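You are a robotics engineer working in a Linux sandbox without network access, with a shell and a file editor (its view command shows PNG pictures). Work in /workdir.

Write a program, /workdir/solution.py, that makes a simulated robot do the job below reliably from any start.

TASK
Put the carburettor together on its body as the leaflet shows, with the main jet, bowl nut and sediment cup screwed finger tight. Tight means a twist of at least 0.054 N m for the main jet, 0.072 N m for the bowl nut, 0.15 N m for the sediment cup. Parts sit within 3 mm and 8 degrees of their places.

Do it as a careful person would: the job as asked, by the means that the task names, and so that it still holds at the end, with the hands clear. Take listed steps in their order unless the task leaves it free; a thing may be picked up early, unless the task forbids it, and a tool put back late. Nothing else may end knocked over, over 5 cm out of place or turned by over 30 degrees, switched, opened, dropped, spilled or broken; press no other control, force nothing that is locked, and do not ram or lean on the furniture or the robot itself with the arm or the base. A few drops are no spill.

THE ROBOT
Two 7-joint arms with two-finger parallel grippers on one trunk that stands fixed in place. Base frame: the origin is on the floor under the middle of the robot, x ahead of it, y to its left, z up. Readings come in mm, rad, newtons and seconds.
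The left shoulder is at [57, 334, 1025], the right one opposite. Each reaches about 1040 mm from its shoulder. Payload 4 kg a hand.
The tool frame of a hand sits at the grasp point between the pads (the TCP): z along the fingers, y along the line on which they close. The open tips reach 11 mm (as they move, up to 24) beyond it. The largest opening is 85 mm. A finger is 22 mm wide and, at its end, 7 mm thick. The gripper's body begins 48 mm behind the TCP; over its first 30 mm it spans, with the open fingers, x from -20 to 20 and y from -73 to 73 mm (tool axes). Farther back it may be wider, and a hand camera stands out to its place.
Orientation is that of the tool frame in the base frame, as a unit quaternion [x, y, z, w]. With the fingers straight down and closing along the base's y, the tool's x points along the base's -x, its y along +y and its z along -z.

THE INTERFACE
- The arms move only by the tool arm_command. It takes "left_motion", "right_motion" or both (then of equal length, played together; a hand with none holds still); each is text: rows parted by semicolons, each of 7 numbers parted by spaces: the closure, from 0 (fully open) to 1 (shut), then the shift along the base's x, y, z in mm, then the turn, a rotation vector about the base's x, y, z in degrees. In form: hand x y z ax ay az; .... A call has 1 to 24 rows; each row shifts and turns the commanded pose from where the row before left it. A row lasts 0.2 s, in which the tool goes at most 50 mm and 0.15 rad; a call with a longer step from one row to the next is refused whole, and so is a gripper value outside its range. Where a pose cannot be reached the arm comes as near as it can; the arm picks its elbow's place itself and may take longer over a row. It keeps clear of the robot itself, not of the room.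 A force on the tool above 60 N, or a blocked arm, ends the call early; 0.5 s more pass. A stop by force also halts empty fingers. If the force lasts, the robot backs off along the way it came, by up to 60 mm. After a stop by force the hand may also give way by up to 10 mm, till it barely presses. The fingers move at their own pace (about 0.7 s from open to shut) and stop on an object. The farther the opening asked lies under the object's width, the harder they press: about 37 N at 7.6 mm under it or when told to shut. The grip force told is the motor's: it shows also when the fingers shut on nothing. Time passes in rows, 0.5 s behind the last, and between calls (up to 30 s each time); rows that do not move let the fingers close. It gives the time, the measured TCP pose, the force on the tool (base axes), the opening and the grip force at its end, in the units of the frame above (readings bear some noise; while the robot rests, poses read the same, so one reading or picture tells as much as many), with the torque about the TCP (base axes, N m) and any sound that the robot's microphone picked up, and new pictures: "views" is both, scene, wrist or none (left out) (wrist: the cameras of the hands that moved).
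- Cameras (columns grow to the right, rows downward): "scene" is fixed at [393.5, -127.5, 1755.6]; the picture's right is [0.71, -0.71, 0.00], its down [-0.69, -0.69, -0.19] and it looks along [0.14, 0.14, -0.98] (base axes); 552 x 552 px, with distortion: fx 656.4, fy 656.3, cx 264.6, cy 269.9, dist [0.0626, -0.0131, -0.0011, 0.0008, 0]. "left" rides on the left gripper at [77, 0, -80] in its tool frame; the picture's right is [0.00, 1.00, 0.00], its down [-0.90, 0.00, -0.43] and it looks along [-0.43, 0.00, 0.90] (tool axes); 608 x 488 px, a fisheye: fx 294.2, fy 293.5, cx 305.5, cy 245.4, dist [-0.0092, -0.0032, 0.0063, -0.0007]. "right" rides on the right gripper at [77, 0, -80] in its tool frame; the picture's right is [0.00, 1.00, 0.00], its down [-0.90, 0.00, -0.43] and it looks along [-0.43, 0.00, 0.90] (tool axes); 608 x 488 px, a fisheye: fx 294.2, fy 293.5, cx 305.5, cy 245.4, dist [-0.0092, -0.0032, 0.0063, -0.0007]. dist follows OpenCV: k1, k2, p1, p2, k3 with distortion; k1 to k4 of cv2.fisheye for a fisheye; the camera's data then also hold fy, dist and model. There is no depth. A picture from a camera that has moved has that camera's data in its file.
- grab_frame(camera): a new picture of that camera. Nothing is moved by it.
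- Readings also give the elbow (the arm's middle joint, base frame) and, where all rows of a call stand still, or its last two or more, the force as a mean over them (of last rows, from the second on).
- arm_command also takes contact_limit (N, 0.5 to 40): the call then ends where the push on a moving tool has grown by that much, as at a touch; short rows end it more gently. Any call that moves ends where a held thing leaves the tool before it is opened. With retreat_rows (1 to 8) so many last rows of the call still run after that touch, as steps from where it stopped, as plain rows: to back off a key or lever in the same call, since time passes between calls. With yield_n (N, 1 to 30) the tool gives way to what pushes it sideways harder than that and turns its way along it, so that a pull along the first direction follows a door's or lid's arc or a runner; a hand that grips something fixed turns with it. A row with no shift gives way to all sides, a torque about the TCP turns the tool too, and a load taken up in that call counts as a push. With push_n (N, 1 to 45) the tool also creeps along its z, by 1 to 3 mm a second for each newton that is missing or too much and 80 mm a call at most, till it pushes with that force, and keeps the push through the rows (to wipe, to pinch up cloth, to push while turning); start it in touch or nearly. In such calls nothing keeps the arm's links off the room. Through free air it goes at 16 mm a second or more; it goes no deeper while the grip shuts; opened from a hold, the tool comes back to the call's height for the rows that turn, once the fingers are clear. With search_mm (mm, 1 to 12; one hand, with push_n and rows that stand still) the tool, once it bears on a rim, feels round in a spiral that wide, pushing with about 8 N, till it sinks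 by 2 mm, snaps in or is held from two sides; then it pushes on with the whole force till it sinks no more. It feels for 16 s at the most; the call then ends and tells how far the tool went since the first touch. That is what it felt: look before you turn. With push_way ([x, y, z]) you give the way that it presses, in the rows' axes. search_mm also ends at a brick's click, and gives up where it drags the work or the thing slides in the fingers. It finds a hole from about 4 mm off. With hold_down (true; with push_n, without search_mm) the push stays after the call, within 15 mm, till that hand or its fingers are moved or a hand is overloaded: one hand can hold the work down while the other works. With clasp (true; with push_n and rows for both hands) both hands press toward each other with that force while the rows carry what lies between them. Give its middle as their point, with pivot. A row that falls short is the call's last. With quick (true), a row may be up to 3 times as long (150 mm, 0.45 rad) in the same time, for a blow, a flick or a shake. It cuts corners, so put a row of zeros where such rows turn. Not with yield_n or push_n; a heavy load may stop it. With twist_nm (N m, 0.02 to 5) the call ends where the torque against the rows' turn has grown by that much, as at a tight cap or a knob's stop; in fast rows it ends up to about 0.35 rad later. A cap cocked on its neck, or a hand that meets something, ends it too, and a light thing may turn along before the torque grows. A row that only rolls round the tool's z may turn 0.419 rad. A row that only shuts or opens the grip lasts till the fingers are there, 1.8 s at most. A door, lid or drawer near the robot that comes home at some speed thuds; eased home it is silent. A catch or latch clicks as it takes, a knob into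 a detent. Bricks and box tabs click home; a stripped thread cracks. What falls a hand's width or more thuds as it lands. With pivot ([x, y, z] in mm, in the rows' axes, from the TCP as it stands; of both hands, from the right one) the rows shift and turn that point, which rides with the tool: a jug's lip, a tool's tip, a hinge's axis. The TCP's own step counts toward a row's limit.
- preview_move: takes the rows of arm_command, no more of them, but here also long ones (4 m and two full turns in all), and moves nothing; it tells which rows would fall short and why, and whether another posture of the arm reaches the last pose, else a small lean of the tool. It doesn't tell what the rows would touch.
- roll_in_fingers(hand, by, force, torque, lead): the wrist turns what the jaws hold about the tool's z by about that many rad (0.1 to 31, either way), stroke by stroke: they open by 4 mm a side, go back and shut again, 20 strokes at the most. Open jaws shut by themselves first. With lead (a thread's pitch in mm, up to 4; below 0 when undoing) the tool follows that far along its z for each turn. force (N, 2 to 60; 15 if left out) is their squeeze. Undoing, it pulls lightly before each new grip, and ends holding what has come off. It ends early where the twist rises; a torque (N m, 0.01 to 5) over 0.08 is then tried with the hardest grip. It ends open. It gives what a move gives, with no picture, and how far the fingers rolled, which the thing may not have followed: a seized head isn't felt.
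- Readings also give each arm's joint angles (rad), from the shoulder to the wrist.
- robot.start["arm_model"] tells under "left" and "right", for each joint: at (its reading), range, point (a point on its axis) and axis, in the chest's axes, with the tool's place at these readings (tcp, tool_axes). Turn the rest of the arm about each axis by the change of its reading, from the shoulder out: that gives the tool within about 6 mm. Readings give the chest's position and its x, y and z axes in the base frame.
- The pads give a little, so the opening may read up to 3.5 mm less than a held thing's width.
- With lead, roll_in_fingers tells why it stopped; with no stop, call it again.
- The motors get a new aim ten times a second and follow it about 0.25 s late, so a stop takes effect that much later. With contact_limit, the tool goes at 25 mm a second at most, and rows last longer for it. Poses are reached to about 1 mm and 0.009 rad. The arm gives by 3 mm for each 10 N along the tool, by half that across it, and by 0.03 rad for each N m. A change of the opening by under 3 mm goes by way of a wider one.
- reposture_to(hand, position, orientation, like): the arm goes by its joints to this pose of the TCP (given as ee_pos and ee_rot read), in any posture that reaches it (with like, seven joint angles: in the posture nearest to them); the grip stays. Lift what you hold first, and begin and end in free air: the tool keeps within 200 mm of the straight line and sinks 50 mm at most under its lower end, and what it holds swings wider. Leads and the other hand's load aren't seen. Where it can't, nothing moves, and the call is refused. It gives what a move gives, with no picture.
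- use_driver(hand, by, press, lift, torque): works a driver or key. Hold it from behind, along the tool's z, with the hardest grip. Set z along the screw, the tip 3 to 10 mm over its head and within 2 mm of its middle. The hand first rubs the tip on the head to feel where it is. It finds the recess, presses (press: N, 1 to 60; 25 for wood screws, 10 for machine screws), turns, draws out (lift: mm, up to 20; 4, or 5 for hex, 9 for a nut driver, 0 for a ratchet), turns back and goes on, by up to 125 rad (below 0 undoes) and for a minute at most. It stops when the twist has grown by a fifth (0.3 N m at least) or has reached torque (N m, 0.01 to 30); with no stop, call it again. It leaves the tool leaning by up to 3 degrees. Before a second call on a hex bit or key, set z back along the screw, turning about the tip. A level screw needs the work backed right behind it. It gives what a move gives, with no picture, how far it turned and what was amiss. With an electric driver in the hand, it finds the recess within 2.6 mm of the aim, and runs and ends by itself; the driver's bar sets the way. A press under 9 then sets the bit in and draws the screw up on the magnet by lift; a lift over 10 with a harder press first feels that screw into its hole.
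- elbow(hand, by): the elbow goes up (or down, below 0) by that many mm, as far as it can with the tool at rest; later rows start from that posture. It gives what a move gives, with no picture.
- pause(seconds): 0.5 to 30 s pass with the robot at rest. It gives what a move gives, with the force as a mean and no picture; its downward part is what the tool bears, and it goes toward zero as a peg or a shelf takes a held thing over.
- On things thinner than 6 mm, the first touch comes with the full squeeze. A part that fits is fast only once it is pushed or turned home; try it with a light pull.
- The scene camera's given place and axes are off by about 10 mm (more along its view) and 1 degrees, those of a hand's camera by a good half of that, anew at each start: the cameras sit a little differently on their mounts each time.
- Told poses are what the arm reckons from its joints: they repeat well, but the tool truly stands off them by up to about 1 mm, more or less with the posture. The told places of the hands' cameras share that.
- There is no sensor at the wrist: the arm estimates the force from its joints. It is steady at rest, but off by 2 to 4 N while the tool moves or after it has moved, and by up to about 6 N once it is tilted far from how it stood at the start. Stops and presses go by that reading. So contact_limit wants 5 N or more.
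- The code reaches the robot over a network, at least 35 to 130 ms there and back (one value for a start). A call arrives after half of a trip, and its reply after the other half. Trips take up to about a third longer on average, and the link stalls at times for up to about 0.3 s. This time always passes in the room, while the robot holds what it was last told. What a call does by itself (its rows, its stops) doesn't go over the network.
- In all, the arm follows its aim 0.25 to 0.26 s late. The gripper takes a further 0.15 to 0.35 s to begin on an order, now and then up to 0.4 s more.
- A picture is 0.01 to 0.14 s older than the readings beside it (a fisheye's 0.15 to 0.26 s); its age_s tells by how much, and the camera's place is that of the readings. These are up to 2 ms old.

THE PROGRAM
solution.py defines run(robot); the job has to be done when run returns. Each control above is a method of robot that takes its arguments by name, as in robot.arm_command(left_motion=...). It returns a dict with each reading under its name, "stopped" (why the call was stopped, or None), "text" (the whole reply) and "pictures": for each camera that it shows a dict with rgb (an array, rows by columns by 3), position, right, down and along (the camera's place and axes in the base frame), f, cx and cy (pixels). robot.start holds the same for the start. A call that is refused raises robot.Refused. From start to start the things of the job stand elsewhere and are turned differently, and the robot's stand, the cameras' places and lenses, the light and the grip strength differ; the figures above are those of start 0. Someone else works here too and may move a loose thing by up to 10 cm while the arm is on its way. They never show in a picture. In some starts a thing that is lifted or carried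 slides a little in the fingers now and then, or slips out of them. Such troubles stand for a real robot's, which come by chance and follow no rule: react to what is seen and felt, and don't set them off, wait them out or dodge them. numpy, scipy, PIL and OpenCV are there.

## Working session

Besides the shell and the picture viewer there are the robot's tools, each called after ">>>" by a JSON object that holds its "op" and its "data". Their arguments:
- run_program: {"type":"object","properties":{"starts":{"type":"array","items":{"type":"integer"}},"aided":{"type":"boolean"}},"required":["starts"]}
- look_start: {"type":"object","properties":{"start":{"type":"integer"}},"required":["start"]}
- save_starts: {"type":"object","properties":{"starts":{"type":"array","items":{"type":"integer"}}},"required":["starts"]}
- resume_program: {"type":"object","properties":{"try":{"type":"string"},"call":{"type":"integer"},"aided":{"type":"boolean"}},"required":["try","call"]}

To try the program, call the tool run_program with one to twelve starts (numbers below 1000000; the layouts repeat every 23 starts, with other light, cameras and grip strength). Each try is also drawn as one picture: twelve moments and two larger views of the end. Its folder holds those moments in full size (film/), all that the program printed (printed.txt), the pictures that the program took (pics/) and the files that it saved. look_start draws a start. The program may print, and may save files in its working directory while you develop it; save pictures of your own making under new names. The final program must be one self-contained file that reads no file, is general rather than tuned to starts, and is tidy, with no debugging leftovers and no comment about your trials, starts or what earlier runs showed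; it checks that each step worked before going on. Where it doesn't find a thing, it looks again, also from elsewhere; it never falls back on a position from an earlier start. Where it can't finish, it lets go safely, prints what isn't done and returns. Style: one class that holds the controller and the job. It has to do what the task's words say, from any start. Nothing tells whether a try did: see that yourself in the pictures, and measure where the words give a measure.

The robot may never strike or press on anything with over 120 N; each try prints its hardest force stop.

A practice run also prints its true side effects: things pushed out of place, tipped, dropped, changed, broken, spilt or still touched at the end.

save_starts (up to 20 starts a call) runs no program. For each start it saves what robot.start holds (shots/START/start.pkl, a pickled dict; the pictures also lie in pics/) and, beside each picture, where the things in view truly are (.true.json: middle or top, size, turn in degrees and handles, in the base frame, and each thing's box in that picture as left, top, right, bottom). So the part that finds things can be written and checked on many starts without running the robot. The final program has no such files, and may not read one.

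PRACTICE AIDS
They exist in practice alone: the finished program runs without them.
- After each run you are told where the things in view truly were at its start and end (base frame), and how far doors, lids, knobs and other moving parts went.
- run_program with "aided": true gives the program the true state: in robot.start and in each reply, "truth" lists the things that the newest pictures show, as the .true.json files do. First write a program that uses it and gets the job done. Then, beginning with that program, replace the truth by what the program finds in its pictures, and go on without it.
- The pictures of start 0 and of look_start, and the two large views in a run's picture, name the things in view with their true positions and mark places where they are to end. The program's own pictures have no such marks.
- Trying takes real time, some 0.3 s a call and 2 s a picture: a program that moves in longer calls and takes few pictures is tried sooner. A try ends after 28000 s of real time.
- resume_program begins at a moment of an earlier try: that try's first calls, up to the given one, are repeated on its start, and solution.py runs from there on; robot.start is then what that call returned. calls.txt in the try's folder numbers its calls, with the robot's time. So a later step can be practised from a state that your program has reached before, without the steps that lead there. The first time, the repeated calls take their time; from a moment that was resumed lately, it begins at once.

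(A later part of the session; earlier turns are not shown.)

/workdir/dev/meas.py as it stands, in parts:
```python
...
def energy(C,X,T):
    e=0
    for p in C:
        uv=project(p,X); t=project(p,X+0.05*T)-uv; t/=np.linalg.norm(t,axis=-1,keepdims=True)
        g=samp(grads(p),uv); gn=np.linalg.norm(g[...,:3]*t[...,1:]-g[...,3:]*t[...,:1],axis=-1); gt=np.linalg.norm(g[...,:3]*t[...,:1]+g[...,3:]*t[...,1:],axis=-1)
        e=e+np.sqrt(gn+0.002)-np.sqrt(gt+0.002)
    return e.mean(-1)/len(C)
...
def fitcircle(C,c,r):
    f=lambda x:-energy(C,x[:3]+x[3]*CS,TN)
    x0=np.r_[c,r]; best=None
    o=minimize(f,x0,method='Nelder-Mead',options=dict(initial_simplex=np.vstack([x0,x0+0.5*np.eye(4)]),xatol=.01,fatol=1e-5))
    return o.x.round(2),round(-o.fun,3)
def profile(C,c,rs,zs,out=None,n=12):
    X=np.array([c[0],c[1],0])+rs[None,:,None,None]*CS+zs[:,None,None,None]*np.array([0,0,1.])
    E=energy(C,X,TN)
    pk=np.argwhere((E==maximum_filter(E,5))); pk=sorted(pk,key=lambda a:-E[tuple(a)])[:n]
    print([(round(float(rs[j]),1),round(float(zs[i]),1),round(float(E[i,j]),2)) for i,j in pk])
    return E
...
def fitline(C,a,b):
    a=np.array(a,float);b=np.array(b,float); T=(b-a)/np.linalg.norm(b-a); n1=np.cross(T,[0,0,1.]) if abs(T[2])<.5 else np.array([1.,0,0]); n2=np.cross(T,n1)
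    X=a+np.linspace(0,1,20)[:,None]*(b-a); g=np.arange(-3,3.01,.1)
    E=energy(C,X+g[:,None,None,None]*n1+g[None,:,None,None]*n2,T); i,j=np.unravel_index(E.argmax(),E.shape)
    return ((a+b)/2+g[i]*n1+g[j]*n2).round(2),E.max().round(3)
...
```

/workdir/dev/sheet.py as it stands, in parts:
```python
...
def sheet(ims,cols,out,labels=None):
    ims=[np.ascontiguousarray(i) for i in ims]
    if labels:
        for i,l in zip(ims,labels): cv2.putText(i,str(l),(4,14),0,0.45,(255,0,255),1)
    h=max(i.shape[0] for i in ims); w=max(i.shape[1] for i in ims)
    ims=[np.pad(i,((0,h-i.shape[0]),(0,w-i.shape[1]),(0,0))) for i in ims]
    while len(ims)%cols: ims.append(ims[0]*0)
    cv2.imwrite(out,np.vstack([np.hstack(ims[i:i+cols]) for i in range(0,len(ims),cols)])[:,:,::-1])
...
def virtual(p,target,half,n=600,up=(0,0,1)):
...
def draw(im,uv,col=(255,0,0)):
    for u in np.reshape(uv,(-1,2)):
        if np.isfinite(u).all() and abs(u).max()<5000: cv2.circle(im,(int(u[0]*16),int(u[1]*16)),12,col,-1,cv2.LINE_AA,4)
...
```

```bash
cd /workdir; sed -e 's/\[[-0-9., ]*\] F/F/' -e 's/ T \[[-0-9., ]*\]//' runs/006*/log.txt | grep -v -E "^left|^chest" | cut -c1-170
```

```text
want [450, -409, 950] [-0.209  0.315 -0.007  1.809  0.002  1.017  0.201] 0.0059056778098991024
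11.1/8.1 rep [450.5, -408.8, 950.1] F [-0.3, -1.2, -0.6] gap 85.0 0.1 q [-0.208, 0.318, -0.009, 1.805, 0.005, 1.021, 0.194]
time_s: 11.1
right_ee_pos: [450.5, -408.8, 950.1]
right_ee_rot: [1.0, -0.001, -0.002, 0.001]
right_wrist_force: [-0.3, -1.2, -0.6]
right_ft_torque: [0.05, -0.16, -0.11]
right_finger_gap: 85.0
right_finger_force: 0.1
right_joint angles: [-0.208, 0.318, -0.009, 1.805, 0.005, 1.021, 0.194]
right_elbow: [187.9, -361.9, 1424.0]
12.1/10.2 p [450.5, -408.8, 950.0] F [-0.5, -1.3, -0.6] gap 85.0 0.1 q [-0.208, 0.318, -0.009, 1.805, 0.005, 1.021, 0.194]
12.9/10.7 [0.2, 0, 0] [450.5, -408.8, 950.1] F [-0.5, -1.2, -1.1] gap 85.0 0.0 q [-0.208, 0.318, -0.009, 1.805, 0.005, 1.021, 0.194]
13.7/11.5 [0.2, 0, 0] [450.5, -408.8, 950.1] F [-0.5, -1.2, -1.0] gap 85.0 0.0 q [-0.208, 0.318, -0.009, 1.805, 0.005, 1.021, 0.194]
14.4/12.4 [0.2, 0, 0] [450.5, -408.8, 950.1] F [-0.3, -1.2, -1.2] gap 85.0 0.0 q [-0.208, 0.318, -0.009, 1.805, 0.005, 1.021, 0.194]
15.2/13.1 [0.2, 0, 0] [450.5, -408.8, 950.1] F [-0.1, -0.9, -1.1] gap 85.0 0.1 q [-0.208, 0.318, -0.009, 1.805, 0.005, 1.021, 0.194]
15.9/13.9 [0.2, 0, 0] [451.2, -409.4, 950.0] F [0.2, -0.1, -1.9] gap 85.0 0.1 q [-0.209, 0.319, -0.009, 1.803, 0.005, 1.023, 0.195]
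16.7/14.4 [0.2, 0, 0] [451.2, -409.3, 949.9] F [-0.3, -0.3, -2.3] gap 85.0 0.0 q [-0.209, 0.319, -0.009, 1.803, 0.005, 1.023, 0.195]
17.5/15.8 [0.2, 0, 0] [451.7, -408.8, 949.9] F [-0.6, -1.0, -0.8] gap 85.0 0.1 q [-0.206, 0.321, -0.009, 1.801, 0.005, 1.023, 0.194]
18.2/16.4 [0.2, 0, 0] [451.6, -408.8, 949.7] F [-0.6, -1.2, -0.6] gap 85.0 0.2 q [-0.208, 0.321, -0.009, 1.801, 0.005, 1.023, 0.194]
19.0/16.9 [0.2, 0, 0] [451.6, -408.8, 949.8] F [-0.4, -1.2, -1.0] gap 85.0 0.1 q [-0.208, 0.321, -0.009, 1.801, 0.005, 1.023, 0.194]
19.8/17.5 [0.2, 0, 0] [451.6, -408.8, 949.8] F [-0.3, -1.3, -0.9] gap 85.0 0.0 q [-0.208, 0.321, -0.009, 1.801, 0.005, 1.023, 0.194]
20.5/18.2 [0.2, 0, 0] [451.6, -408.8, 949.8] F [-0.6, -1.7, -0.7] gap 85.0 0.0 q [-0.208, 0.321, -0.009, 1.801, 0.005, 1.023, 0.194]
21.3/19.0 [0.2, 0, 0] [452.6, -409.5, 950.0] F [0.1, -1.0, -1.0] gap 85.0 0.0 q [-0.208, 0.323, -0.009, 1.798, 0.005, 1.025, 0.195]
22.1/19.5 [0.2, 0, 0] [452.5, -409.4, 949.9] F [-0.5, -1.3, -0.6] gap 85.0 0.0 q [-0.208, 0.323, -0.009, 1.798, 0.005, 1.025, 0.195]
22.8/21.0 [0.2, 0, 0] [453.1, -408.8, 950.0] F [-0.2, -1.9, -1.1] gap 85.0 0.1 q [-0.206, 0.325, -0.009, 1.796, 0.005, 1.025, 0.192]
23.6/21.7 [-0.2, 0, 0] [453.0, -408.9, 949.8] F [0.1, -1.9, -1.1] gap 85.0 0.0 q [-0.206, 0.325, -0.009, 1.796, 0.005, 1.025, 0.192]
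24.3/22.5 [-0.2, 0, 0] [452.4, -409.7, 949.9] F [0.1, -0.6, -0.1] gap 85.0 0.1 q [-0.208, 0.323, -0.009, 1.798, 0.005, 1.025, 0.195]
25.1/23.3 [-0.2, 0, 0] [452.4, -409.7, 950.1] F [-0.2, -0.4, -0.4] gap 85.0 0.0 q [-0.208, 0.323, -0.009, 1.798, 0.005, 1.025, 0.195]
25.9/24.1 [-0.2, 0, 0] [452.4, -409.7, 950.0] F [-0.3, -0.6, -0.8] gap 85.0 0.1 q [-0.208, 0.323, -0.009, 1.798, 0.005, 1.025, 0.195]
26.6/24.8 [-0.2, 0, 0] [451.6, -408.7, 950.0] F [-0.3, -1.8, -1.0] gap 85.0 0.0 q [-0.206, 0.321, -0.009, 1.801, 0.005, 1.023, 0.194]
27.4/25.6 [-0.2, 0, 0] [451.6, -408.7, 950.0] F [0.4, -1.9, -0.8] gap 85.0 0.0 q [-0.208, 0.321, -0.009, 1.801, 0.005, 1.023, 0.194]
28.1/26.8 [-0.2, 0, 0] [451.6, -408.8, 950.0] F [0.2, -2.2, -0.5] gap 85.0 0.0 q [-0.208, 0.321, -0.009, 1.801, 0.005, 1.023, 0.194]
28.9/27.4 [-0.2, 0, 0] [451.6, -408.7, 950.0] F [0.3, -2.2, -0.3] gap 85.0 0.0 q [-0.208, 0.321, -0.009, 1.801, 0.005, 1.023, 0.194]
29.7/27.9 [-0.2, 0, 0] [450.9, -409.4, 949.9] F [1.3, -0.6, -0.6] gap 85.0 0.1 q [-0.209, 0.319, -0.009, 1.803, 0.005, 1.023, 0.195]
30.4/28.5 [-0.2, 0, 0] [451.0, -409.4, 950.0] F [1.2, -0.6, -0.5] gap 85.0 0.0 q [-0.209, 0.319, -0.009, 1.803, 0.005, 1.023, 0.195]
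31.2/29.0 [-0.2, 0, 0] [451.0, -409.3, 950.0] F [0.7, -1.0, -0.7] gap 85.0 0.1 q [-0.209, 0.319, -0.009, 1.803, 0.005, 1.023, 0.195]
32.0/29.6 [-0.2, 0, 0] [450.2, -408.6, 950.0] F [1.4, -0.4, -0.9] gap 85.0 0.1 q [-0.208, 0.318, -0.009, 1.805, 0.005, 1.021, 0.194]
32.7/30.1 [-0.2, 0, 0] [450.3, -408.7, 950.1] F [1.3, -0.6, -0.9] gap 85.0 0.0 q [-0.208, 0.318, -0.009, 1.805, 0.005, 1.021, 0.194]
33.5/31.3 [-0.2, 0, 0] [450.3, -408.7, 950.1] F [1.0, -0.7, -0.6] gap 85.0 0.0 q [-0.208, 0.318, -0.009, 1.805, 0.005, 1.021, 0.194]
34.3/31.9 [0, 0.2, 0] [450.3, -408.7, 950.1] F [0.8, -0.5, -0.3] gap 85.0 0.1 q [-0.208, 0.318, -0.009, 1.805, 0.005, 1.021, 0.194]
35.0/32.4 [0, 0.2, 0] [450.3, -408.7, 950.1] F [1.0, -0.6, -0.1] gap 85.0 0.1 q [-0.208, 0.318, -0.009, 1.805, 0.005, 1.021, 0.194]
35.8/32.9 [0, 0.2, 0] [450.3, -408.7, 950.1] F [0.8, -0.5, 0.1] gap 85.0 0.0 q [-0.208, 0.318, -0.009, 1.805, 0.005, 1.021, 0.194]
36.5/33.4 [0, 0.2, 0] [450.3, -408.7, 950.1] F [0.7, -0.7, -0.3] gap 85.0 0.0 q [-0.208, 0.318, -0.009, 1.805, 0.005, 1.021, 0.194]
37.3/33.9 [0, 0.2, 0] [449.5, -407.7, 949.9] F [0.5, -1.1, -0.7] gap 85.0 0.1 q [-0.206, 0.316, -0.009, 1.808, 0.005, 1.021, 0.192]
38.1/34.4 [0, 0.2, 0] [449.6, -407.8, 950.0] F [0.1, -1.3, -0.9] gap 85.0 0.1 q [-0.206, 0.316, -0.009, 1.808, 0.005, 1.021, 0.192]
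38.9/35.6 [0, 0.2, 0] [450.5, -407.2, 950.1] F [0.0, -1.7, -0.7] gap 85.0 0.1 q [-0.204, 0.318, -0.009, 1.805, 0.005, 1.021, 0.19]
39.6/36.1 [0, 0.2, 0] [450.4, -407.2, 949.9] F [-0.5, -1.9, -1.3] gap 85.0 0.2 q [-0.204, 0.318, -0.009, 1.806, 0.005, 1.021, 0.19]
40.4/36.6 [0, 0.2, 0] [450.4, -407.2, 950.0] F [-0.6, -1.9, -1.1] gap 85.0 0.1 q [-0.204, 0.318, -0.009, 1.806, 0.005, 1.021, 0.19]
41.2/37.1 [0, 0.2, 0] [450.4, -407.2, 950.0] F [-0.4, -1.1, -1.2] gap 85.0 0.0 q [-0.204, 0.318, -0.009, 1.806, 0.005, 1.021, 0.19]
41.9/37.6 [0, 0.2, 0] [450.4, -407.2, 950.0] F [-0.7, -1.1, -1.1] gap 85.0 0.0 q [-0.204, 0.318, -0.009, 1.806, 0.005, 1.021, 0.19]
42.7/38.1 [0, 0.2, 0] [449.6, -406.6, 949.9] F [0.3, -1.1, -1.0] gap 85.0 0.1 q [-0.204, 0.316, -0.01, 1.808, 0.005, 1.021, 0.188]
43.5/38.6 [0, 0.2, 0] [449.7, -406.7, 949.9] F [0.5, -1.0, -0.7] gap 85.0 0.2 q [-0.204, 0.316, -0.01, 1.808, 0.005, 1.021, 0.188]
44.2/40.0 [0, 0.2, 0] [450.5, -405.9, 950.0] F [0.2, -1.2, -0.7] gap 85.0 0.2 q [-0.202, 0.318, -0.01, 1.806, 0.007, 1.021, 0.187]
45.0/40.7 [0, 0, -0.2] [450.4, -405.9, 949.8] F [0.0, -1.4, -0.2] gap 85.0 0.0 q [-0.202, 0.318, -0.01, 1.806, 0.007, 1.021, 0.187]
45.8/41.3 [0, 0, -0.2] [450.4, -405.9, 949.9] F [0.2, -0.9, -0.4] gap 85.0 0.1 q [-0.202, 0.318, -0.01, 1.806, 0.007, 1.021, 0.187]
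46.5/41.8 [0, 0, -0.2] [450.4, -405.9, 949.9] F [0.0, -0.5, -0.3] gap 85.0 0.1 q [-0.202, 0.318, -0.01, 1.806, 0.007, 1.021, 0.187]
47.3/42.3 [0, 0, -0.2] [450.2, -406.0, 948.7] F [-0.5, -1.3, -0.7] gap 85.0 0.0 q [-0.202, 0.319, -0.01, 1.808, 0.007, 1.018, 0.187]
48.0/42.8 [0, 0, -0.2] [450.3, -405.9, 948.8] F [-0.2, -1.4, -0.8] gap 85.0 0.0 q [-0.202, 0.319, -0.01, 1.808, 0.007, 1.018, 0.187]
48.8/43.3 [0, 0, -0.2] [450.3, -406.0, 948.8] F [-0.1, -1.5, -1.0] gap 85.0 0.3 q [-0.202, 0.319, -0.01, 1.808, 0.007, 1.018, 0.187]
49.6/44.5 [0, 0, -0.2] [450.3, -406.0, 948.8] F [-0.2, -1.1, -1.3] gap 85.0 0.1 q [-0.202, 0.319, -0.01, 1.808, 0.007, 1.018, 0.187]
50.3/45.0 [0, 0, -0.2] [450.3, -405.9, 948.8] F [-0.9, -1.2, -1.4] gap 85.0 0.1 q [-0.202, 0.319, -0.01, 1.808, 0.007, 1.018, 0.187]
51.1/45.6 [0, 0, -0.2] [450.4, -406.1, 948.1] F [0.3, -1.1, -0.6] gap 85.0 0.0 q [-0.202, 0.319, -0.01, 1.81, 0.007, 1.016, 0.187]
51.9/46.2 [0, 0, -0.2] [450.5, -406.1, 948.2] F [0.7, -1.3, -0.9] gap 85.0 0.1 q [-0.202, 0.319, -0.01, 1.81, 0.007, 1.016, 0.187]
52.6/46.7 [0, 0, -0.2] [450.5, -406.1, 948.2] F [0.6, -1.8, -0.9] gap 85.0 0.2 q [-0.202, 0.319, -0.01, 1.81, 0.007, 1.016, 0.187]
53.4/47.4 [0, 0, -0.2] [450.5, -406.1, 948.2] F [0.4, -1.5, -1.0] gap 85.0 0.1 q [-0.202, 0.319, -0.01, 1.81, 0.007, 1.016, 0.187]
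54.1/48.1 [0, 0, -0.2] [450.5, -406.1, 948.2] F [0.7, -1.3, -0.8] gap 85.0 0.2 q [-0.202, 0.319, -0.01, 1.81, 0.007, 1.016, 0.187]
54.9/49.4 [0, 0, -0.2] [450.2, -406.0, 946.9] F [0.9, -1.3, -0.6] gap 85.0 0.1 q [-0.202, 0.321, -0.01, 1.812, 0.007, 1.012, 0.187]
55.9/50.1 updown [450.0, -406.6, 947.2] F [1.3, -0.6, 1.0] gap 85.0 0.0 q [-0.202, 0.321, -0.009, 1.812, 0.005, 1.014, 0.188]
56.8/51.0 updown [450.0, -406.1, 946.8] F [-0.6, -0.2, 0.5] gap 85.0 0.2 q [-0.202, 0.321, -0.009, 1.813, 0.005, 1.012, 0.188]
57.8/52.0 updown [450.1, -406.2, 947.2] F [0.7, -0.5, -0.4] gap 85.0 0.1 q [-0.202, 0.321, -0.009, 1.812, 0.005, 1.014, 0.188]
58.8/52.9 updown [449.8, -406.2, 947.6] F [0.8, -0.8, 1.0] gap 85.0 0.1 q [-0.202, 0.319, -0.009, 1.812, 0.005, 1.014, 0.188]
59.7/53.5 side [449.8, -406.1, 947.5] F [0.2, 0.6, 0.1] gap 85.0 0.0 q [-0.201, 0.319, -0.009, 1.813, 0.005, 1.012, 0.187]
60.7/55.0 side [449.4, -406.4, 947.4] F [0.9, 0.0, -0.8] gap 85.0 0.1 q [-0.202, 0.319, -0.009, 1.813, 0.005, 1.012, 0.188]
61.6/55.6 side [449.7, -405.9, 947.4] F [1.5, 0.9, -0.1] gap 85.0 0.0 q [-0.201, 0.319, -0.009, 1.813, 0.005, 1.012, 0.187]
62.6/56.3 side [449.9, -406.5, 947.2] F [0.2, -0.3, 0.2] gap 85.0 0.1 q [-0.202, 0.321, -0.009, 1.813, 0.005, 1.012, 0.19]
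want [450, -100, 900] [ 0.528  0.493 -0.003  1.711  0.002  0.938  1.214] 0.008798445709877816
66.3/58.8 rep [449.8, -99.9, 900.2] F [1.1, -2.0, -0.3] gap 85.0 0.1 q [0.51, 0.494, -0.031, 1.709, 0.023, 0.939, 1.19]
want [400, -700, 900] [-8.31e-01  5.91e-01  1.00e-03  1.53e+00 -1.00e-03  1.02e+00 -9.14e-01] 0.0028420831797741465
73.0/64.0 rep [400.0, -700.0, 900.1] F [1.0, 1.1, -1.2] gap 85.0 0.0 q [-0.799, 0.592, 0.051, 1.529, -0.035, 1.025, -0.885]
want [600, -300, 870] [ 0.055  0.707  0.004  1.418 -0.003  1.017 -1.621] 0.015553263239169819
76.0/66.5 rep [600.3, -299.5, 869.5] F [0.6, -1.0, 0.6] gap 85.0 0.1 q [0.079, 0.709, 0.044, 1.414, -0.033, 1.023, -1.604]
want [400, -310, 830] [ 0.048  0.431 -0.008  2.159  0.006  0.552 -0.061] 0.006094345718662408
81.2/69.6 rep [400.0, -309.6, 830.2] F [1.1, 0.5, -1.2] gap 85.0 0.1 q [0.047, 0.429, -0.014, 2.161, 0.016, 0.548, -0.073]
85.0/72.7 above [400.2, -309.9, 770.3] F [-0.9, 0.3, -0.7] gap 0.0 15.8 q [0.051, 0.586, -0.007, 2.208, 0.019, 0.344, -0.075]
STOP stopped in row 9 (right hand): the force on the tool changed by as much as was asked; the commanded pose now lies on the row's line, as far along as the tool got []
87.3/74.1 touch [400.0, -310.4, 764.0] F [0.1, -0.4, 0.4] gap 0.0 15.4 q [0.051, 0.604, -0.007, 2.211, 0.019, 0.325, -0.073]
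88.3/75.6 touch [400.0, -310.4, 764.0] F [-0.1, -0.5, -0.3] gap 0.0 15.2 q [0.051, 0.604, -0.007, 2.211, 0.019, 0.325, -0.073]
time_s: 88.3
right_ee_pos: [400.0, -310.4, 764.0]
right_ee_rot: [1.0, 0.0, 0.002, 0.001]
right_wrist_force: [-0.1, -0.5, -0.3]
right_mean force: [-0.12, -0.55, 0.14]
right_ft_torque: [0.0, -0.11, -0.13]
right_finger_gap: 0.0
right_finger_force: 15.2
right_joint angles: [0.051, 0.604, -0.007, 2.211, 0.019, 0.325, -0.073]
right_elbow: [299.0, -322.9, 1371.0]
89.1/76.2 up [400.0, -310.4, 765.0] F [0.1, 0.2, 0.3] gap 0.0 15.0 q [0.051, 0.6, -0.007, 2.211, 0.019, 0.326, -0.073]
89.9/76.7 up [400.1, -310.4, 765.0] F [0.0, -0.5, 0.2] gap 0.0 15.2 q [0.051, 0.6, -0.007, 2.211, 0.019, 0.326, -0.073]
90.6/77.3 up [399.9, -310.3, 766.4] F [0.4, 0.5, -0.5] gap 0.0 15.4 q [0.051, 0.597, -0.007, 2.21, 0.019, 0.33, -0.073]
94.6/80.8 above [399.6, -310.2, 769.7] F [0.1, -0.8, -0.4] gap 16.8 0.0 q [0.052, 0.588, -0.007, 2.21, 0.019, 0.34, -0.075]
STOP stopped in row 9 (right hand): the force on the tool changed by as much as was asked; the commanded pose now lies on the row's line, as far along as the tool got []
96.9/82.1 touch [399.9, -310.3, 764.4] F [0.0, 1.0, 0.3] gap 16.8 0.1 q [0.051, 0.602, -0.007, 2.211, 0.019, 0.325, -0.073]
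97.9/82.8 touch [399.9, -310.3, 764.4] F [-0.4, 1.0, 0.1] gap 16.8 0.1 q [0.052, 0.602, -0.007, 2.213, 0.019, 0.325, -0.075]

98.7/83.9 up [399.9, -310.3, 764.4] F [-0.6, 1.0, -0.1] gap 16.8 0.0 q [0.052, 0.602, -0.007, 2.213, 0.019, 0.325, -0.075]
99.5/84.4 up [399.8, -310.2, 765.6] F [0.0, -0.3, 0.0] gap 16.8 0.3 q [0.052, 0.599, -0.007, 2.211, 0.019, 0.326, -0.075]
100.2/85.0 up [399.8, -310.3, 766.5] F [-0.6, -0.1, -0.4] gap 16.8 0.0 q [0.052, 0.597, -0.007, 2.211, 0.019, 0.33, -0.075]
104.0/87.3 above [399.9, -310.1, 770.7] F [0.4, 1.1, 0.2] gap 42.9 0.0 q [0.051, 0.585, -0.007, 2.21, 0.017, 0.344, -0.073]
STOP stopped in row 11 (right hand): the force on the tool changed by as much as was asked; the commanded pose now lies on the row's line, as far along as the tool got []
106.8/89.5 touch [400.1, -310.3, 762.3] F [0.4, -0.5, 0.4] gap 42.9 0.2 q [0.051, 0.609, -0.007, 2.213, 0.019, 0.318, -0.073]
107.8/90.1 touch [400.1, -310.3, 762.3] F [0.1, -0.3, 0.5] gap 42.9 0.0 q [0.051, 0.607, -0.007, 2.213, 0.019, 0.316, -0.073]

108.7/90.7 up [399.6, -310.4, 763.3] F [-1.1, -0.3, 0.3] gap 42.9 0.1 q [0.051, 0.606, -0.007, 2.213, 0.019, 0.319, -0.073]
109.5/91.3 up [399.9, -310.4, 763.3] F [-1.2, -0.4, 0.4] gap 42.9 0.1 q [0.051, 0.606, -0.005, 2.213, 0.019, 0.319, -0.073]
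110.3/92.4 up [399.9, -310.4, 764.4] F [-1.5, -1.3, -0.5] gap 42.9 0.0 q [0.051, 0.602, -0.007, 2.211, 0.019, 0.323, -0.073]
114.0/94.7 above [399.7, -310.2, 770.2] F [0.9, 0.0, 1.6] gap 64.0 0.0 q [0.038, 0.588, -0.016, 2.206, 0.014, 0.349, -0.065]
STOP stopped in row 11 (right hand): the force on the tool changed by as much as was asked; the commanded pose now lies on the row's line, as far along as the tool got []
116.7/96.4 touch [400.3, -310.2, 762.9] F [-0.6, -0.1, 1.4] gap 64.0 0.2 q [0.042, 0.607, -0.012, 2.206, 0.016, 0.328, -0.066]
117.8/97.9 touch [400.3, -310.2, 762.9] F [-1.2, -0.7, 0.8] gap 64.0 0.3 q [0.04, 0.607, -0.014, 2.208, 0.014, 0.326, -0.065]

118.5/98.6 up [400.3, -310.2, 762.9] F [-0.9, -0.7, 0.0] gap 64.0 0.3 q [0.04, 0.607, -0.014, 2.208, 0.014, 0.328, -0.065]
119.3/99.2 up [400.5, -310.2, 764.0] F [-1.2, -0.6, 0.1] gap 64.0 0.0 q [0.038, 0.606, -0.016, 2.206, 0.014, 0.33, -0.065]
120.0/99.7 up [400.2, -310.2, 765.2] F [0.5, -0.7, 0.3] gap 64.0 0.1 q [0.038, 0.602, -0.016, 2.206, 0.014, 0.333, -0.065]
123.8/102.0 above [399.9, -310.2, 770.6] F [-0.1, 1.0, 0.4] gap 84.6 0.0 q [0.038, 0.586, -0.016, 2.206, 0.014, 0.351, -0.065]
STOP stopped in row 8 (right hand): the force on the tool changed by as much as was asked; the commanded pose now lies on the row's line, as far along as the tool got []
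126.0/104.0 touch [400.3, -310.1, 765.7] F [-0.3, 0.4, 1.2] gap 85.0 0.3 q [0.042, 0.6, -0.012, 2.206, 0.014, 0.337, -0.066]
127.0/104.8 touch [400.3, -310.1, 765.8] F [-0.3, 0.1, 1.3] gap 85.0 0.4 q [0.042, 0.6, -0.014, 2.206, 0.014, 0.335, -0.066]

127.8/105.4 up [400.3, -310.1, 765.9] F [0.1, -0.2, 0.8] gap 85.0 0.1 q [0.04, 0.6, -0.014, 2.206, 0.014, 0.337, -0.065]
128.5/105.9 up [400.4, -310.1, 766.8] F [-0.1, -0.2, -0.9] gap 84.6 0.1 q [0.038, 0.597, -0.016, 2.206, 0.014, 0.339, -0.065]
129.3/106.4 up [400.3, -310.0, 768.0] F [-1.0, 0.3, -0.5] gap 84.6 0.0 q [0.038, 0.595, -0.016, 2.206, 0.014, 0.342, -0.065]
```

```bash
cd /workdir/dev; python3 -c "
from meas import *
C=pickle.load(open('C18.pkl','rb'))
post=fitcircle(C[1:],[504.8,-405.8,819.2],3.2)[0]; boss=fitcircle(C[1:],[504.64,-473.77,807.3],6.3)[0]; seat=fitcircle(C[1:],[489.16,-405.65,804.3],3)[0]; print(post,boss,seat)
u=(boss-post)[:3]*[1,1,0]; print(np.linalg.norm(u)); u/=np.linalg.norm(u); B=np.array([u,np.cross([0,0,1],u),[0,0,1]]); o=np.array([*post[:2],739.3])
W=lambda X:o+np.array(X,float)@B
print('seat',((seat[:3]-o)@B.T).round(2))
def line(a,b,L=C[1:]):
    x,e=fitline(L,W(a),W(b)); print(a,b,((x-o)@B.T).round(1),e)
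line((-50,45,6),(80,45,6));line((-50,-45,6),(80,-45,6));line((-60,-35,6),(-60,35,6));line((94,-35,6),(94,35,6));line((92,-35,6),(92,35,6))
line((-30,36,56),(30,36,56));line((-30,31,56),(30,31,56))
profile(C[1:],post,np.arange(1,36,.2),np.arange(785,830,.2)+.3,n=12)
for c in ((-50,35),(-50,-35),(82,35),(82,-35)):
    g=np.arange(-5,5.1,0.5); X=np.stack(np.meshgrid(g,g,np.arange(-3,3.1,.5),indexing='ij'),-1)+W([*c,7])
    E=energy(C[1:],X[...,None,:]+4*CS[::2],TN[::2]); b=X[np.unravel_index(E.argmax(),E.shape)]; f=fitcircle(C[1:],b,4)[0]; print('screw',((f[:3]-o)@B.T).round(1),f[3])
ims=[]
for i in (5,9,16,17,7,12):
    im,pr=virtual(C[i],W([0,-19,76]),15,500); t=np.linspace(0,1,8)[:,None]
    for sx in (-1,1):
        for y in (-15.5,-23):
            draw(im,pr(W(np.array([5.5*sx,y,82])+t*[3.3*sx,0,0])))
        for y in (-17.5,-21):
            draw(im,pr(W(np.array([5.5*sx,y,76])+t*[3.3*sx,0,0])),(0,255,0))
    ims.append(im)
sheet(ims,3,'../v/a.png')
"
```

```text
[ 504.84 -405.81  819.24    3.25] [ 504.62 -473.81  807.31    6.32] [ 489.35 -405.76  804.36    2.96]
68.00035588142168
seat [  0.   -15.49  65.06]
(-50, 45, 6) (80, 45, 6) [15.  47.1  6.1] 0.141
(-50, -45, 6) (80, -45, 6) [ 15.  -44.4   5.2] 0.143
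(-60, -35, 6) (-60, 35, 6) [-59.   -0.    7.7] 0.182
(94, -35, 6) (94, 35, 6) [94.3 -0.   4.5] 0.154
(92, -35, 6) (92, 35, 6) [94.3 -0.   4.5] 0.154
(-30, 36, 56) (30, 36, 56) [-0.  38.5 53. ] 0.219
(-30, 31, 56) (30, 31, 56) [ 0.  33.3 53. ] 0.195
[(3.2, 819.3, 0.6), (24.0, 804.9, 0.33), (5.8, 819.5, 0.32), (31.8, 799.3, 0.3), (25.4, 802.5, 0.3), (6.6, 818.3, 0.3), (5.8, 816.7, 0.24), (32.4, 795.5, 0.23), (32.4, 796.1, 0.23), (26.6, 800.9, 0.23), (24.6, 799.1, 0.22), (27.8, 793.7, 0.14)]
screw [-49.8  38.    6.5] 4.65
screw [-49.9 -34.8   6.6] 4.82
screw [84.9 38.1  6.5] 4.85
screw [ 85.  -34.8   6.7] 4.85
```

View /workdir/v/a.png

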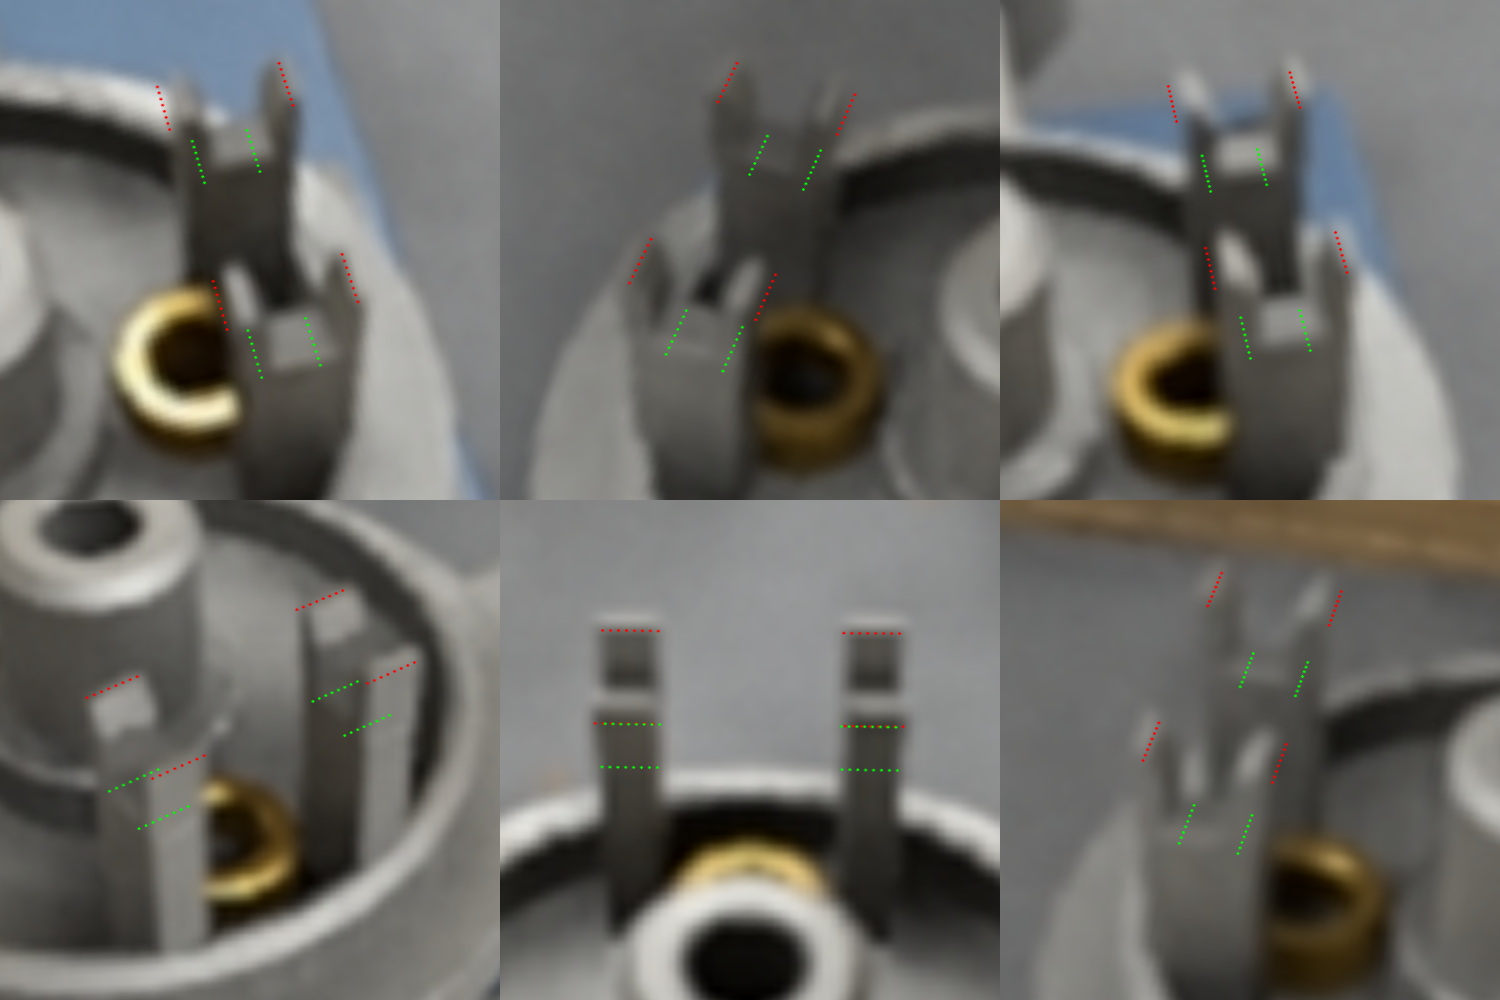

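```bash
cd /workdir; ls; ls dev runs; cat solution.py; cat dev/explore.py; cat dev/base.py; cat dev/kin.py
```

```text
dev
pics
runs
shots
solution.py
start0
v
dev:
C15.pkl
C16.pkl
C18.pkl
C9.pkl
__pycache__
ba.py
base.py
bodies.json
bodies.py
explore.py
kin.py
meas.py
sheet.py

runs:
003_start0
004_start18
005_start15
005_start16
005_start18
005_start9
006_start18
import sys; sys.path.insert(0,'/workdir/dev')
from explore import *
from kin import Arm
def run(robot):
    sys.stdout=open('log.txt','w',buffering=1)
    x=X(robot); a=Arm(robot.start,'right')
    x.go([300,350,1150],h='left')
    def rep(p,R):
        az=np.arctan2(p[1]+330,p[0]-60)
        q,e=a.ik(np.array(p,float),R,[az,0.6,0,1.6,0,1,np.arctan2(R[1,0],R[0,0])-az])
        x.r=robot.reposture_to(hand='right',position=list(map(float,p)),orientation=Rot.from_matrix(R).as_quat().tolist(),like=q.tolist())
        print('want',p,q.round(3),e); x.state('rep')
    rep([450,-409,950],pose(0)); print(x.r['text'])
    x.pause(); x.state('p')
    for d in ([.2,0,0],[-.2,0,0],[0,.2,0],[0,0,-.2]):
        for i in range(14): x.rows([[0,*d,0,0,0]]); x.state(str(d))
    for i in range(4):
        x.rows([[0,0,0,10,0,0,0],[0,0,0,-10,0,0,0]]); x.state('updown')
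    for i in range(4):
        x.rows([[0,5,5,0,0,0,0],[0,-5,-5,0,0,0,0]]); x.state('side')
    rep([450,-100,900],pose(100))
    rep([400,-700,900],pose(-100))
    rep([600,-300,870],pose(-90))
    rep([400,-310,830],pose(0))
    for g in (1,0.8,0.5,0.25,0):
        x.grip(g); x.go([400,-310,770]); x.pause(); x.state('above')
        x.rows([[g,0,0,-1,0,0,0]]*24,contact_limit=5); x.state('touch'); x.pause(); x.state('touch'); print(x.r['text'] if g==1 else '')
        for i in range(3): x.rows([[g,0,0,0.7,0,0,0]]); x.state('up')
        x.go([400,-310,780])
import numpy as np, pickle, time, json
from scipy.spatial.transform import Rotation as Rot
def rot(v): return Rot.from_rotvec(v).as_matrix()
def pose(psi,tilt=0):
    "tilt>0: fingers lean toward the camera's side (camera goes up)"
    return rot([0,0,np.radians(psi)])@rot([0,-np.radians(tilt),0])@np.diag([1.,-1,-1])
class X:
    def __init__(s,robot):
        s.robot=robot; s.r=robot.start; s.g={'left':0,'right':0}; s.shots=[]; s.t0=time.time()
        s.T={t['name']:t for t in robot.start.get('truth',{}).get('things',[])} if isinstance(robot.start.get('truth'),dict) else {t['name']:t for t in robot.start.get('truth',[])}
    def P(s,h='right'): return np.array(s.r[h+'_ee_pos'])
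    def R(s,h='right'): return Rot.from_quat(s.r[h+'_ee_rot']).as_matrix()
    def rows(s,rows,h='right',**kw):
        for i in range(0,len(rows),24):
            s.r=s.robot.arm_command(**{h+'_motion':';'.join(' '.join('%.4f'%v for v in r) for r in rows[i:i+24])},**kw)
            if s.r['stopped'] or 'out of reach' in s.r['text']: print('STOP',s.r['stopped'],[l for l in s.r['text'].split('\n') if 'reach' in l]); break
    def go(s,p=None,R=None,h='right',step=45,**kw):
        d=np.zeros(3) if p is None else np.array(p)-s.P(h)
        w=np.zeros(3) if R is None else Rot.from_matrix(R@s.R(h).T).as_rotvec()
        n=int(max(np.linalg.norm(d)/step, np.linalg.norm(w)/0.14))+1
        s.rows([[s.g[h],*(d/n),*np.degrees(w/n)]]*n,h,**kw)
    def pause(s,t=0.5): s.r=s.robot.pause(seconds=t)
    def grip(s,g,h='right'):
        s.g[h]=g; s.rows([[g,0,0,0,0,0,0]],h)
    def state(s,tag='',h='right'):
        r=s.r; print('%.1f/%.1f'%(r['time_s'],time.time()-s.t0),tag,r[h+'_ee_pos'],r[h+'_ee_rot'],'F',r[h+'_wrist_force'],'T',r[h+'_ft_torque'],'gap',r[h+'_finger_gap'],r[h+'_finger_force'],'q',r[h+'_joint angles'])
    def shot(s,tag,h='right'):
        s.pause(); p=s.robot.grab_frame(camera=h)['pictures'][h]
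        p.update(tag=tag,P=s.P(h),R=s.R(h),gap=s.r[h+'_finger_gap'],q=s.r[h+'_joint angles'])
        s.shots.append(p); pickle.dump(s.shots,open('shots.pkl','wb')); s.state(tag,h)
    def psi(s):
        x=s.R()[:,0]; return np.degrees(np.arctan2(x[1],x[0]))
    def turn_home(s):
        q7=s.r['right_joint angles'][6]; n=int(abs(q7)/0.4)+1
        s.rows([[s.g['right'],0,0,0,0,0,-np.degrees(q7)/n]]*n)
    def view(s,target,psi,tilt,dist,tag,el=0):
        "camera's axis (turned by el toward the tcp) through target"
        R=pose(psi,tilt); a=np.radians(25.5+el)
        s.go(np.array(target)-R@(np.array([77,0,-80])+dist*np.array([-np.sin(a),0,np.cos(a)])),R); s.shot(tag)
import numpy as np, cv2, json, pickle
from scipy.spatial.transform import Rotation as Rot

def loadpic(path):
    d=json.load(open(path+'.json')); d['rgb']=cv2.imread(path+'.png')[:,:,::-1].copy()
    return d
def camR(p):
    R=np.array([p['right'],p['down'],p['along']],float).T
    u,_,vt=np.linalg.svd(R); return u@vt
def project(p,X,R=None,t=None):
    R=camR(p) if R is None else R; t=np.array(p['position']) if t is None else t
    c=(np.asarray(X,float)-t)@R
    k=p['dist']
    if p['model']=='fisheye':
        r=np.hypot(c[...,0],c[...,1])+1e-9; th=np.arctan2(r,c[...,2]); t2=th*th
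        s=th*(1+t2*(k[0]+t2*(k[1]+t2*(k[2]+t2*k[3]))))/r
        x,y=c[...,0]*s,c[...,1]*s
    else:
        x,y=c[...,0]/c[...,2],c[...,1]/c[...,2]; r2=x*x+y*y; s=1+r2*(k[0]+r2*(k[1]+r2*k[4]))
        x,y=x*s+2*k[2]*x*y+k[3]*(r2+2*x*x), y*s+k[2]*(r2+2*y*y)+2*k[3]*x*y
    return np.stack([p['f']*x+p['cx'],p['fy']*y+p['cy']],-1)
def rays(p,uv,R=None):
    R=camR(p) if R is None else R
    uv=np.asarray(uv,float); k=np.array(p['dist'],float)
    x=(uv[...,0]-p['cx'])/p['f']; y=(uv[...,1]-p['cy'])/p['fy']
    if p['model']=='fisheye':
        td=np.hypot(x,y)+1e-9; th=td.copy()
        for _ in range(8):
            t2=th*th; th=td/(1+t2*(k[0]+t2*(k[1]+t2*(k[2]+t2*k[3]))))
        d=np.stack([x/td*np.sin(th),y/td*np.sin(th),np.cos(th)],-1)
    else:
        a,b=x.copy(),y.copy()
        for _ in range(8):
            r2=a*a+b*b; s=1+r2*(k[0]+r2*(k[1]+r2*k[4]))
            a,b=(x-2*k[2]*a*b-k[3]*(r2+2*a*a))/s,(y-k[2]*(r2+2*b*b)-2*k[3]*a*b)/s
        d=np.stack([a,b,np.ones_like(a)],-1); d/=np.linalg.norm(d,axis=-1,keepdims=True)
    return d@R.T
def hit(p,uv,z,R=None,t=None):
    t=np.array(p['position']) if t is None else t
    d=rays(p,uv,R); return t+d*((z-t[2])/d[...,2:3])
def truth(s):
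    T={}
    for c in ['scene','left','right']:
        for t in json.load(open(f'/workdir/shots/{s}/pics/000_{c}.true.json'))['things']: T[t['name']]=t
    return T
def start(s): return pickle.load(open(f'/workdir/shots/{s}/start.pkl','rb'))
from base import *
def rot(v): return Rot.from_rotvec(v).as_matrix()
def down(yaw,tilt=0):
    return rot([0,0,np.radians(yaw)])@rot([0,-np.radians(tilt),0])@np.diag([-1.,1,-1])
class Arm:
    def __init__(s,st,h):
        m=st['arm_model'][h]; s.at=np.array(m['at']); s.rng=np.array(m['range'])
        C=np.array(st['chest axes']).T; c=np.array(st['chest position'])
        s.pt=np.array(m['point'])@C.T+c; s.ax=np.array(m['axis'])@C.T; s.ax/=np.linalg.norm(s.ax,axis=1)[:,None]
        s.tcp=C@m['tcp']+c; s.R=C@np.array(m['tool_axes']).T
    def fk(s,q):
        Rs=Rot.from_rotvec(s.ax*(np.array(q)-s.at)[:,None]).as_matrix()
        R=np.eye(3); t=np.zeros(3); P=[];A=[]
        for i in range(7):
            P.append(R@s.pt[i]+t); A.append(R@s.ax[i])
            t=R@(s.pt[i]-Rs[i]@s.pt[i])+t; R=R@Rs[i]
        return R@s.tcp+t,R@s.R,np.array(P),np.array(A)
    def ik(s,p,R,q,n=200):
        q=np.array(q,float)
        for _ in range(n):
            t,Q,P,A=s.fk(q); e=np.r_[p-t,300*Rot.from_matrix(R@Q.T).as_rotvec()]
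            if np.linalg.norm(e)<0.05: break
            J=np.vstack([np.cross(A,t-P).T,300*A.T])
            dq=J.T@np.linalg.solve(J@J.T+100*np.eye(6),e)
            q=np.clip(q+dq/max(1,abs(dq).max()/0.2),s.rng[:,0],s.rng[:,1])
        return q,np.linalg.norm(e)
if __name__=='__main__':
    for k in (0,4):
      st=start(k)
      for h in ('left','right'):
        a=Arm(st,h); print(k,h,a.at, a.pt.round(1).tolist(), a.ax.round(3).tolist())
    st=start(0); a=Arm(st,'right')
    print(a.fk([0.258, 1.414, -1.794, 0.599, 1.676, 1.735, 3.061])[0],'vs 681.9, 12.8, 874.7')
    print(a.fk([0.421, 0.859, 0.096, 1.749, 0.581, -0.869, 2.779])[0],'vs 720 50 950')
    t,Q,P,A=a.fk(np.zeros(7)); print(t,Q,P.round(1),A.round(3))
    for z in (770,830,860,900):
        for r in range(700,760,5):
            q,e=a.ik(np.array([60+r*np.cos(.4),-330+r*np.sin(.4),z]),down(0),a.at)
            if e>0.5: print(z,r,e,q.round(2)); break
    for k in range(23): print(k,start(k)['right_joint angles'],start(k)['left_joint angles'])
```

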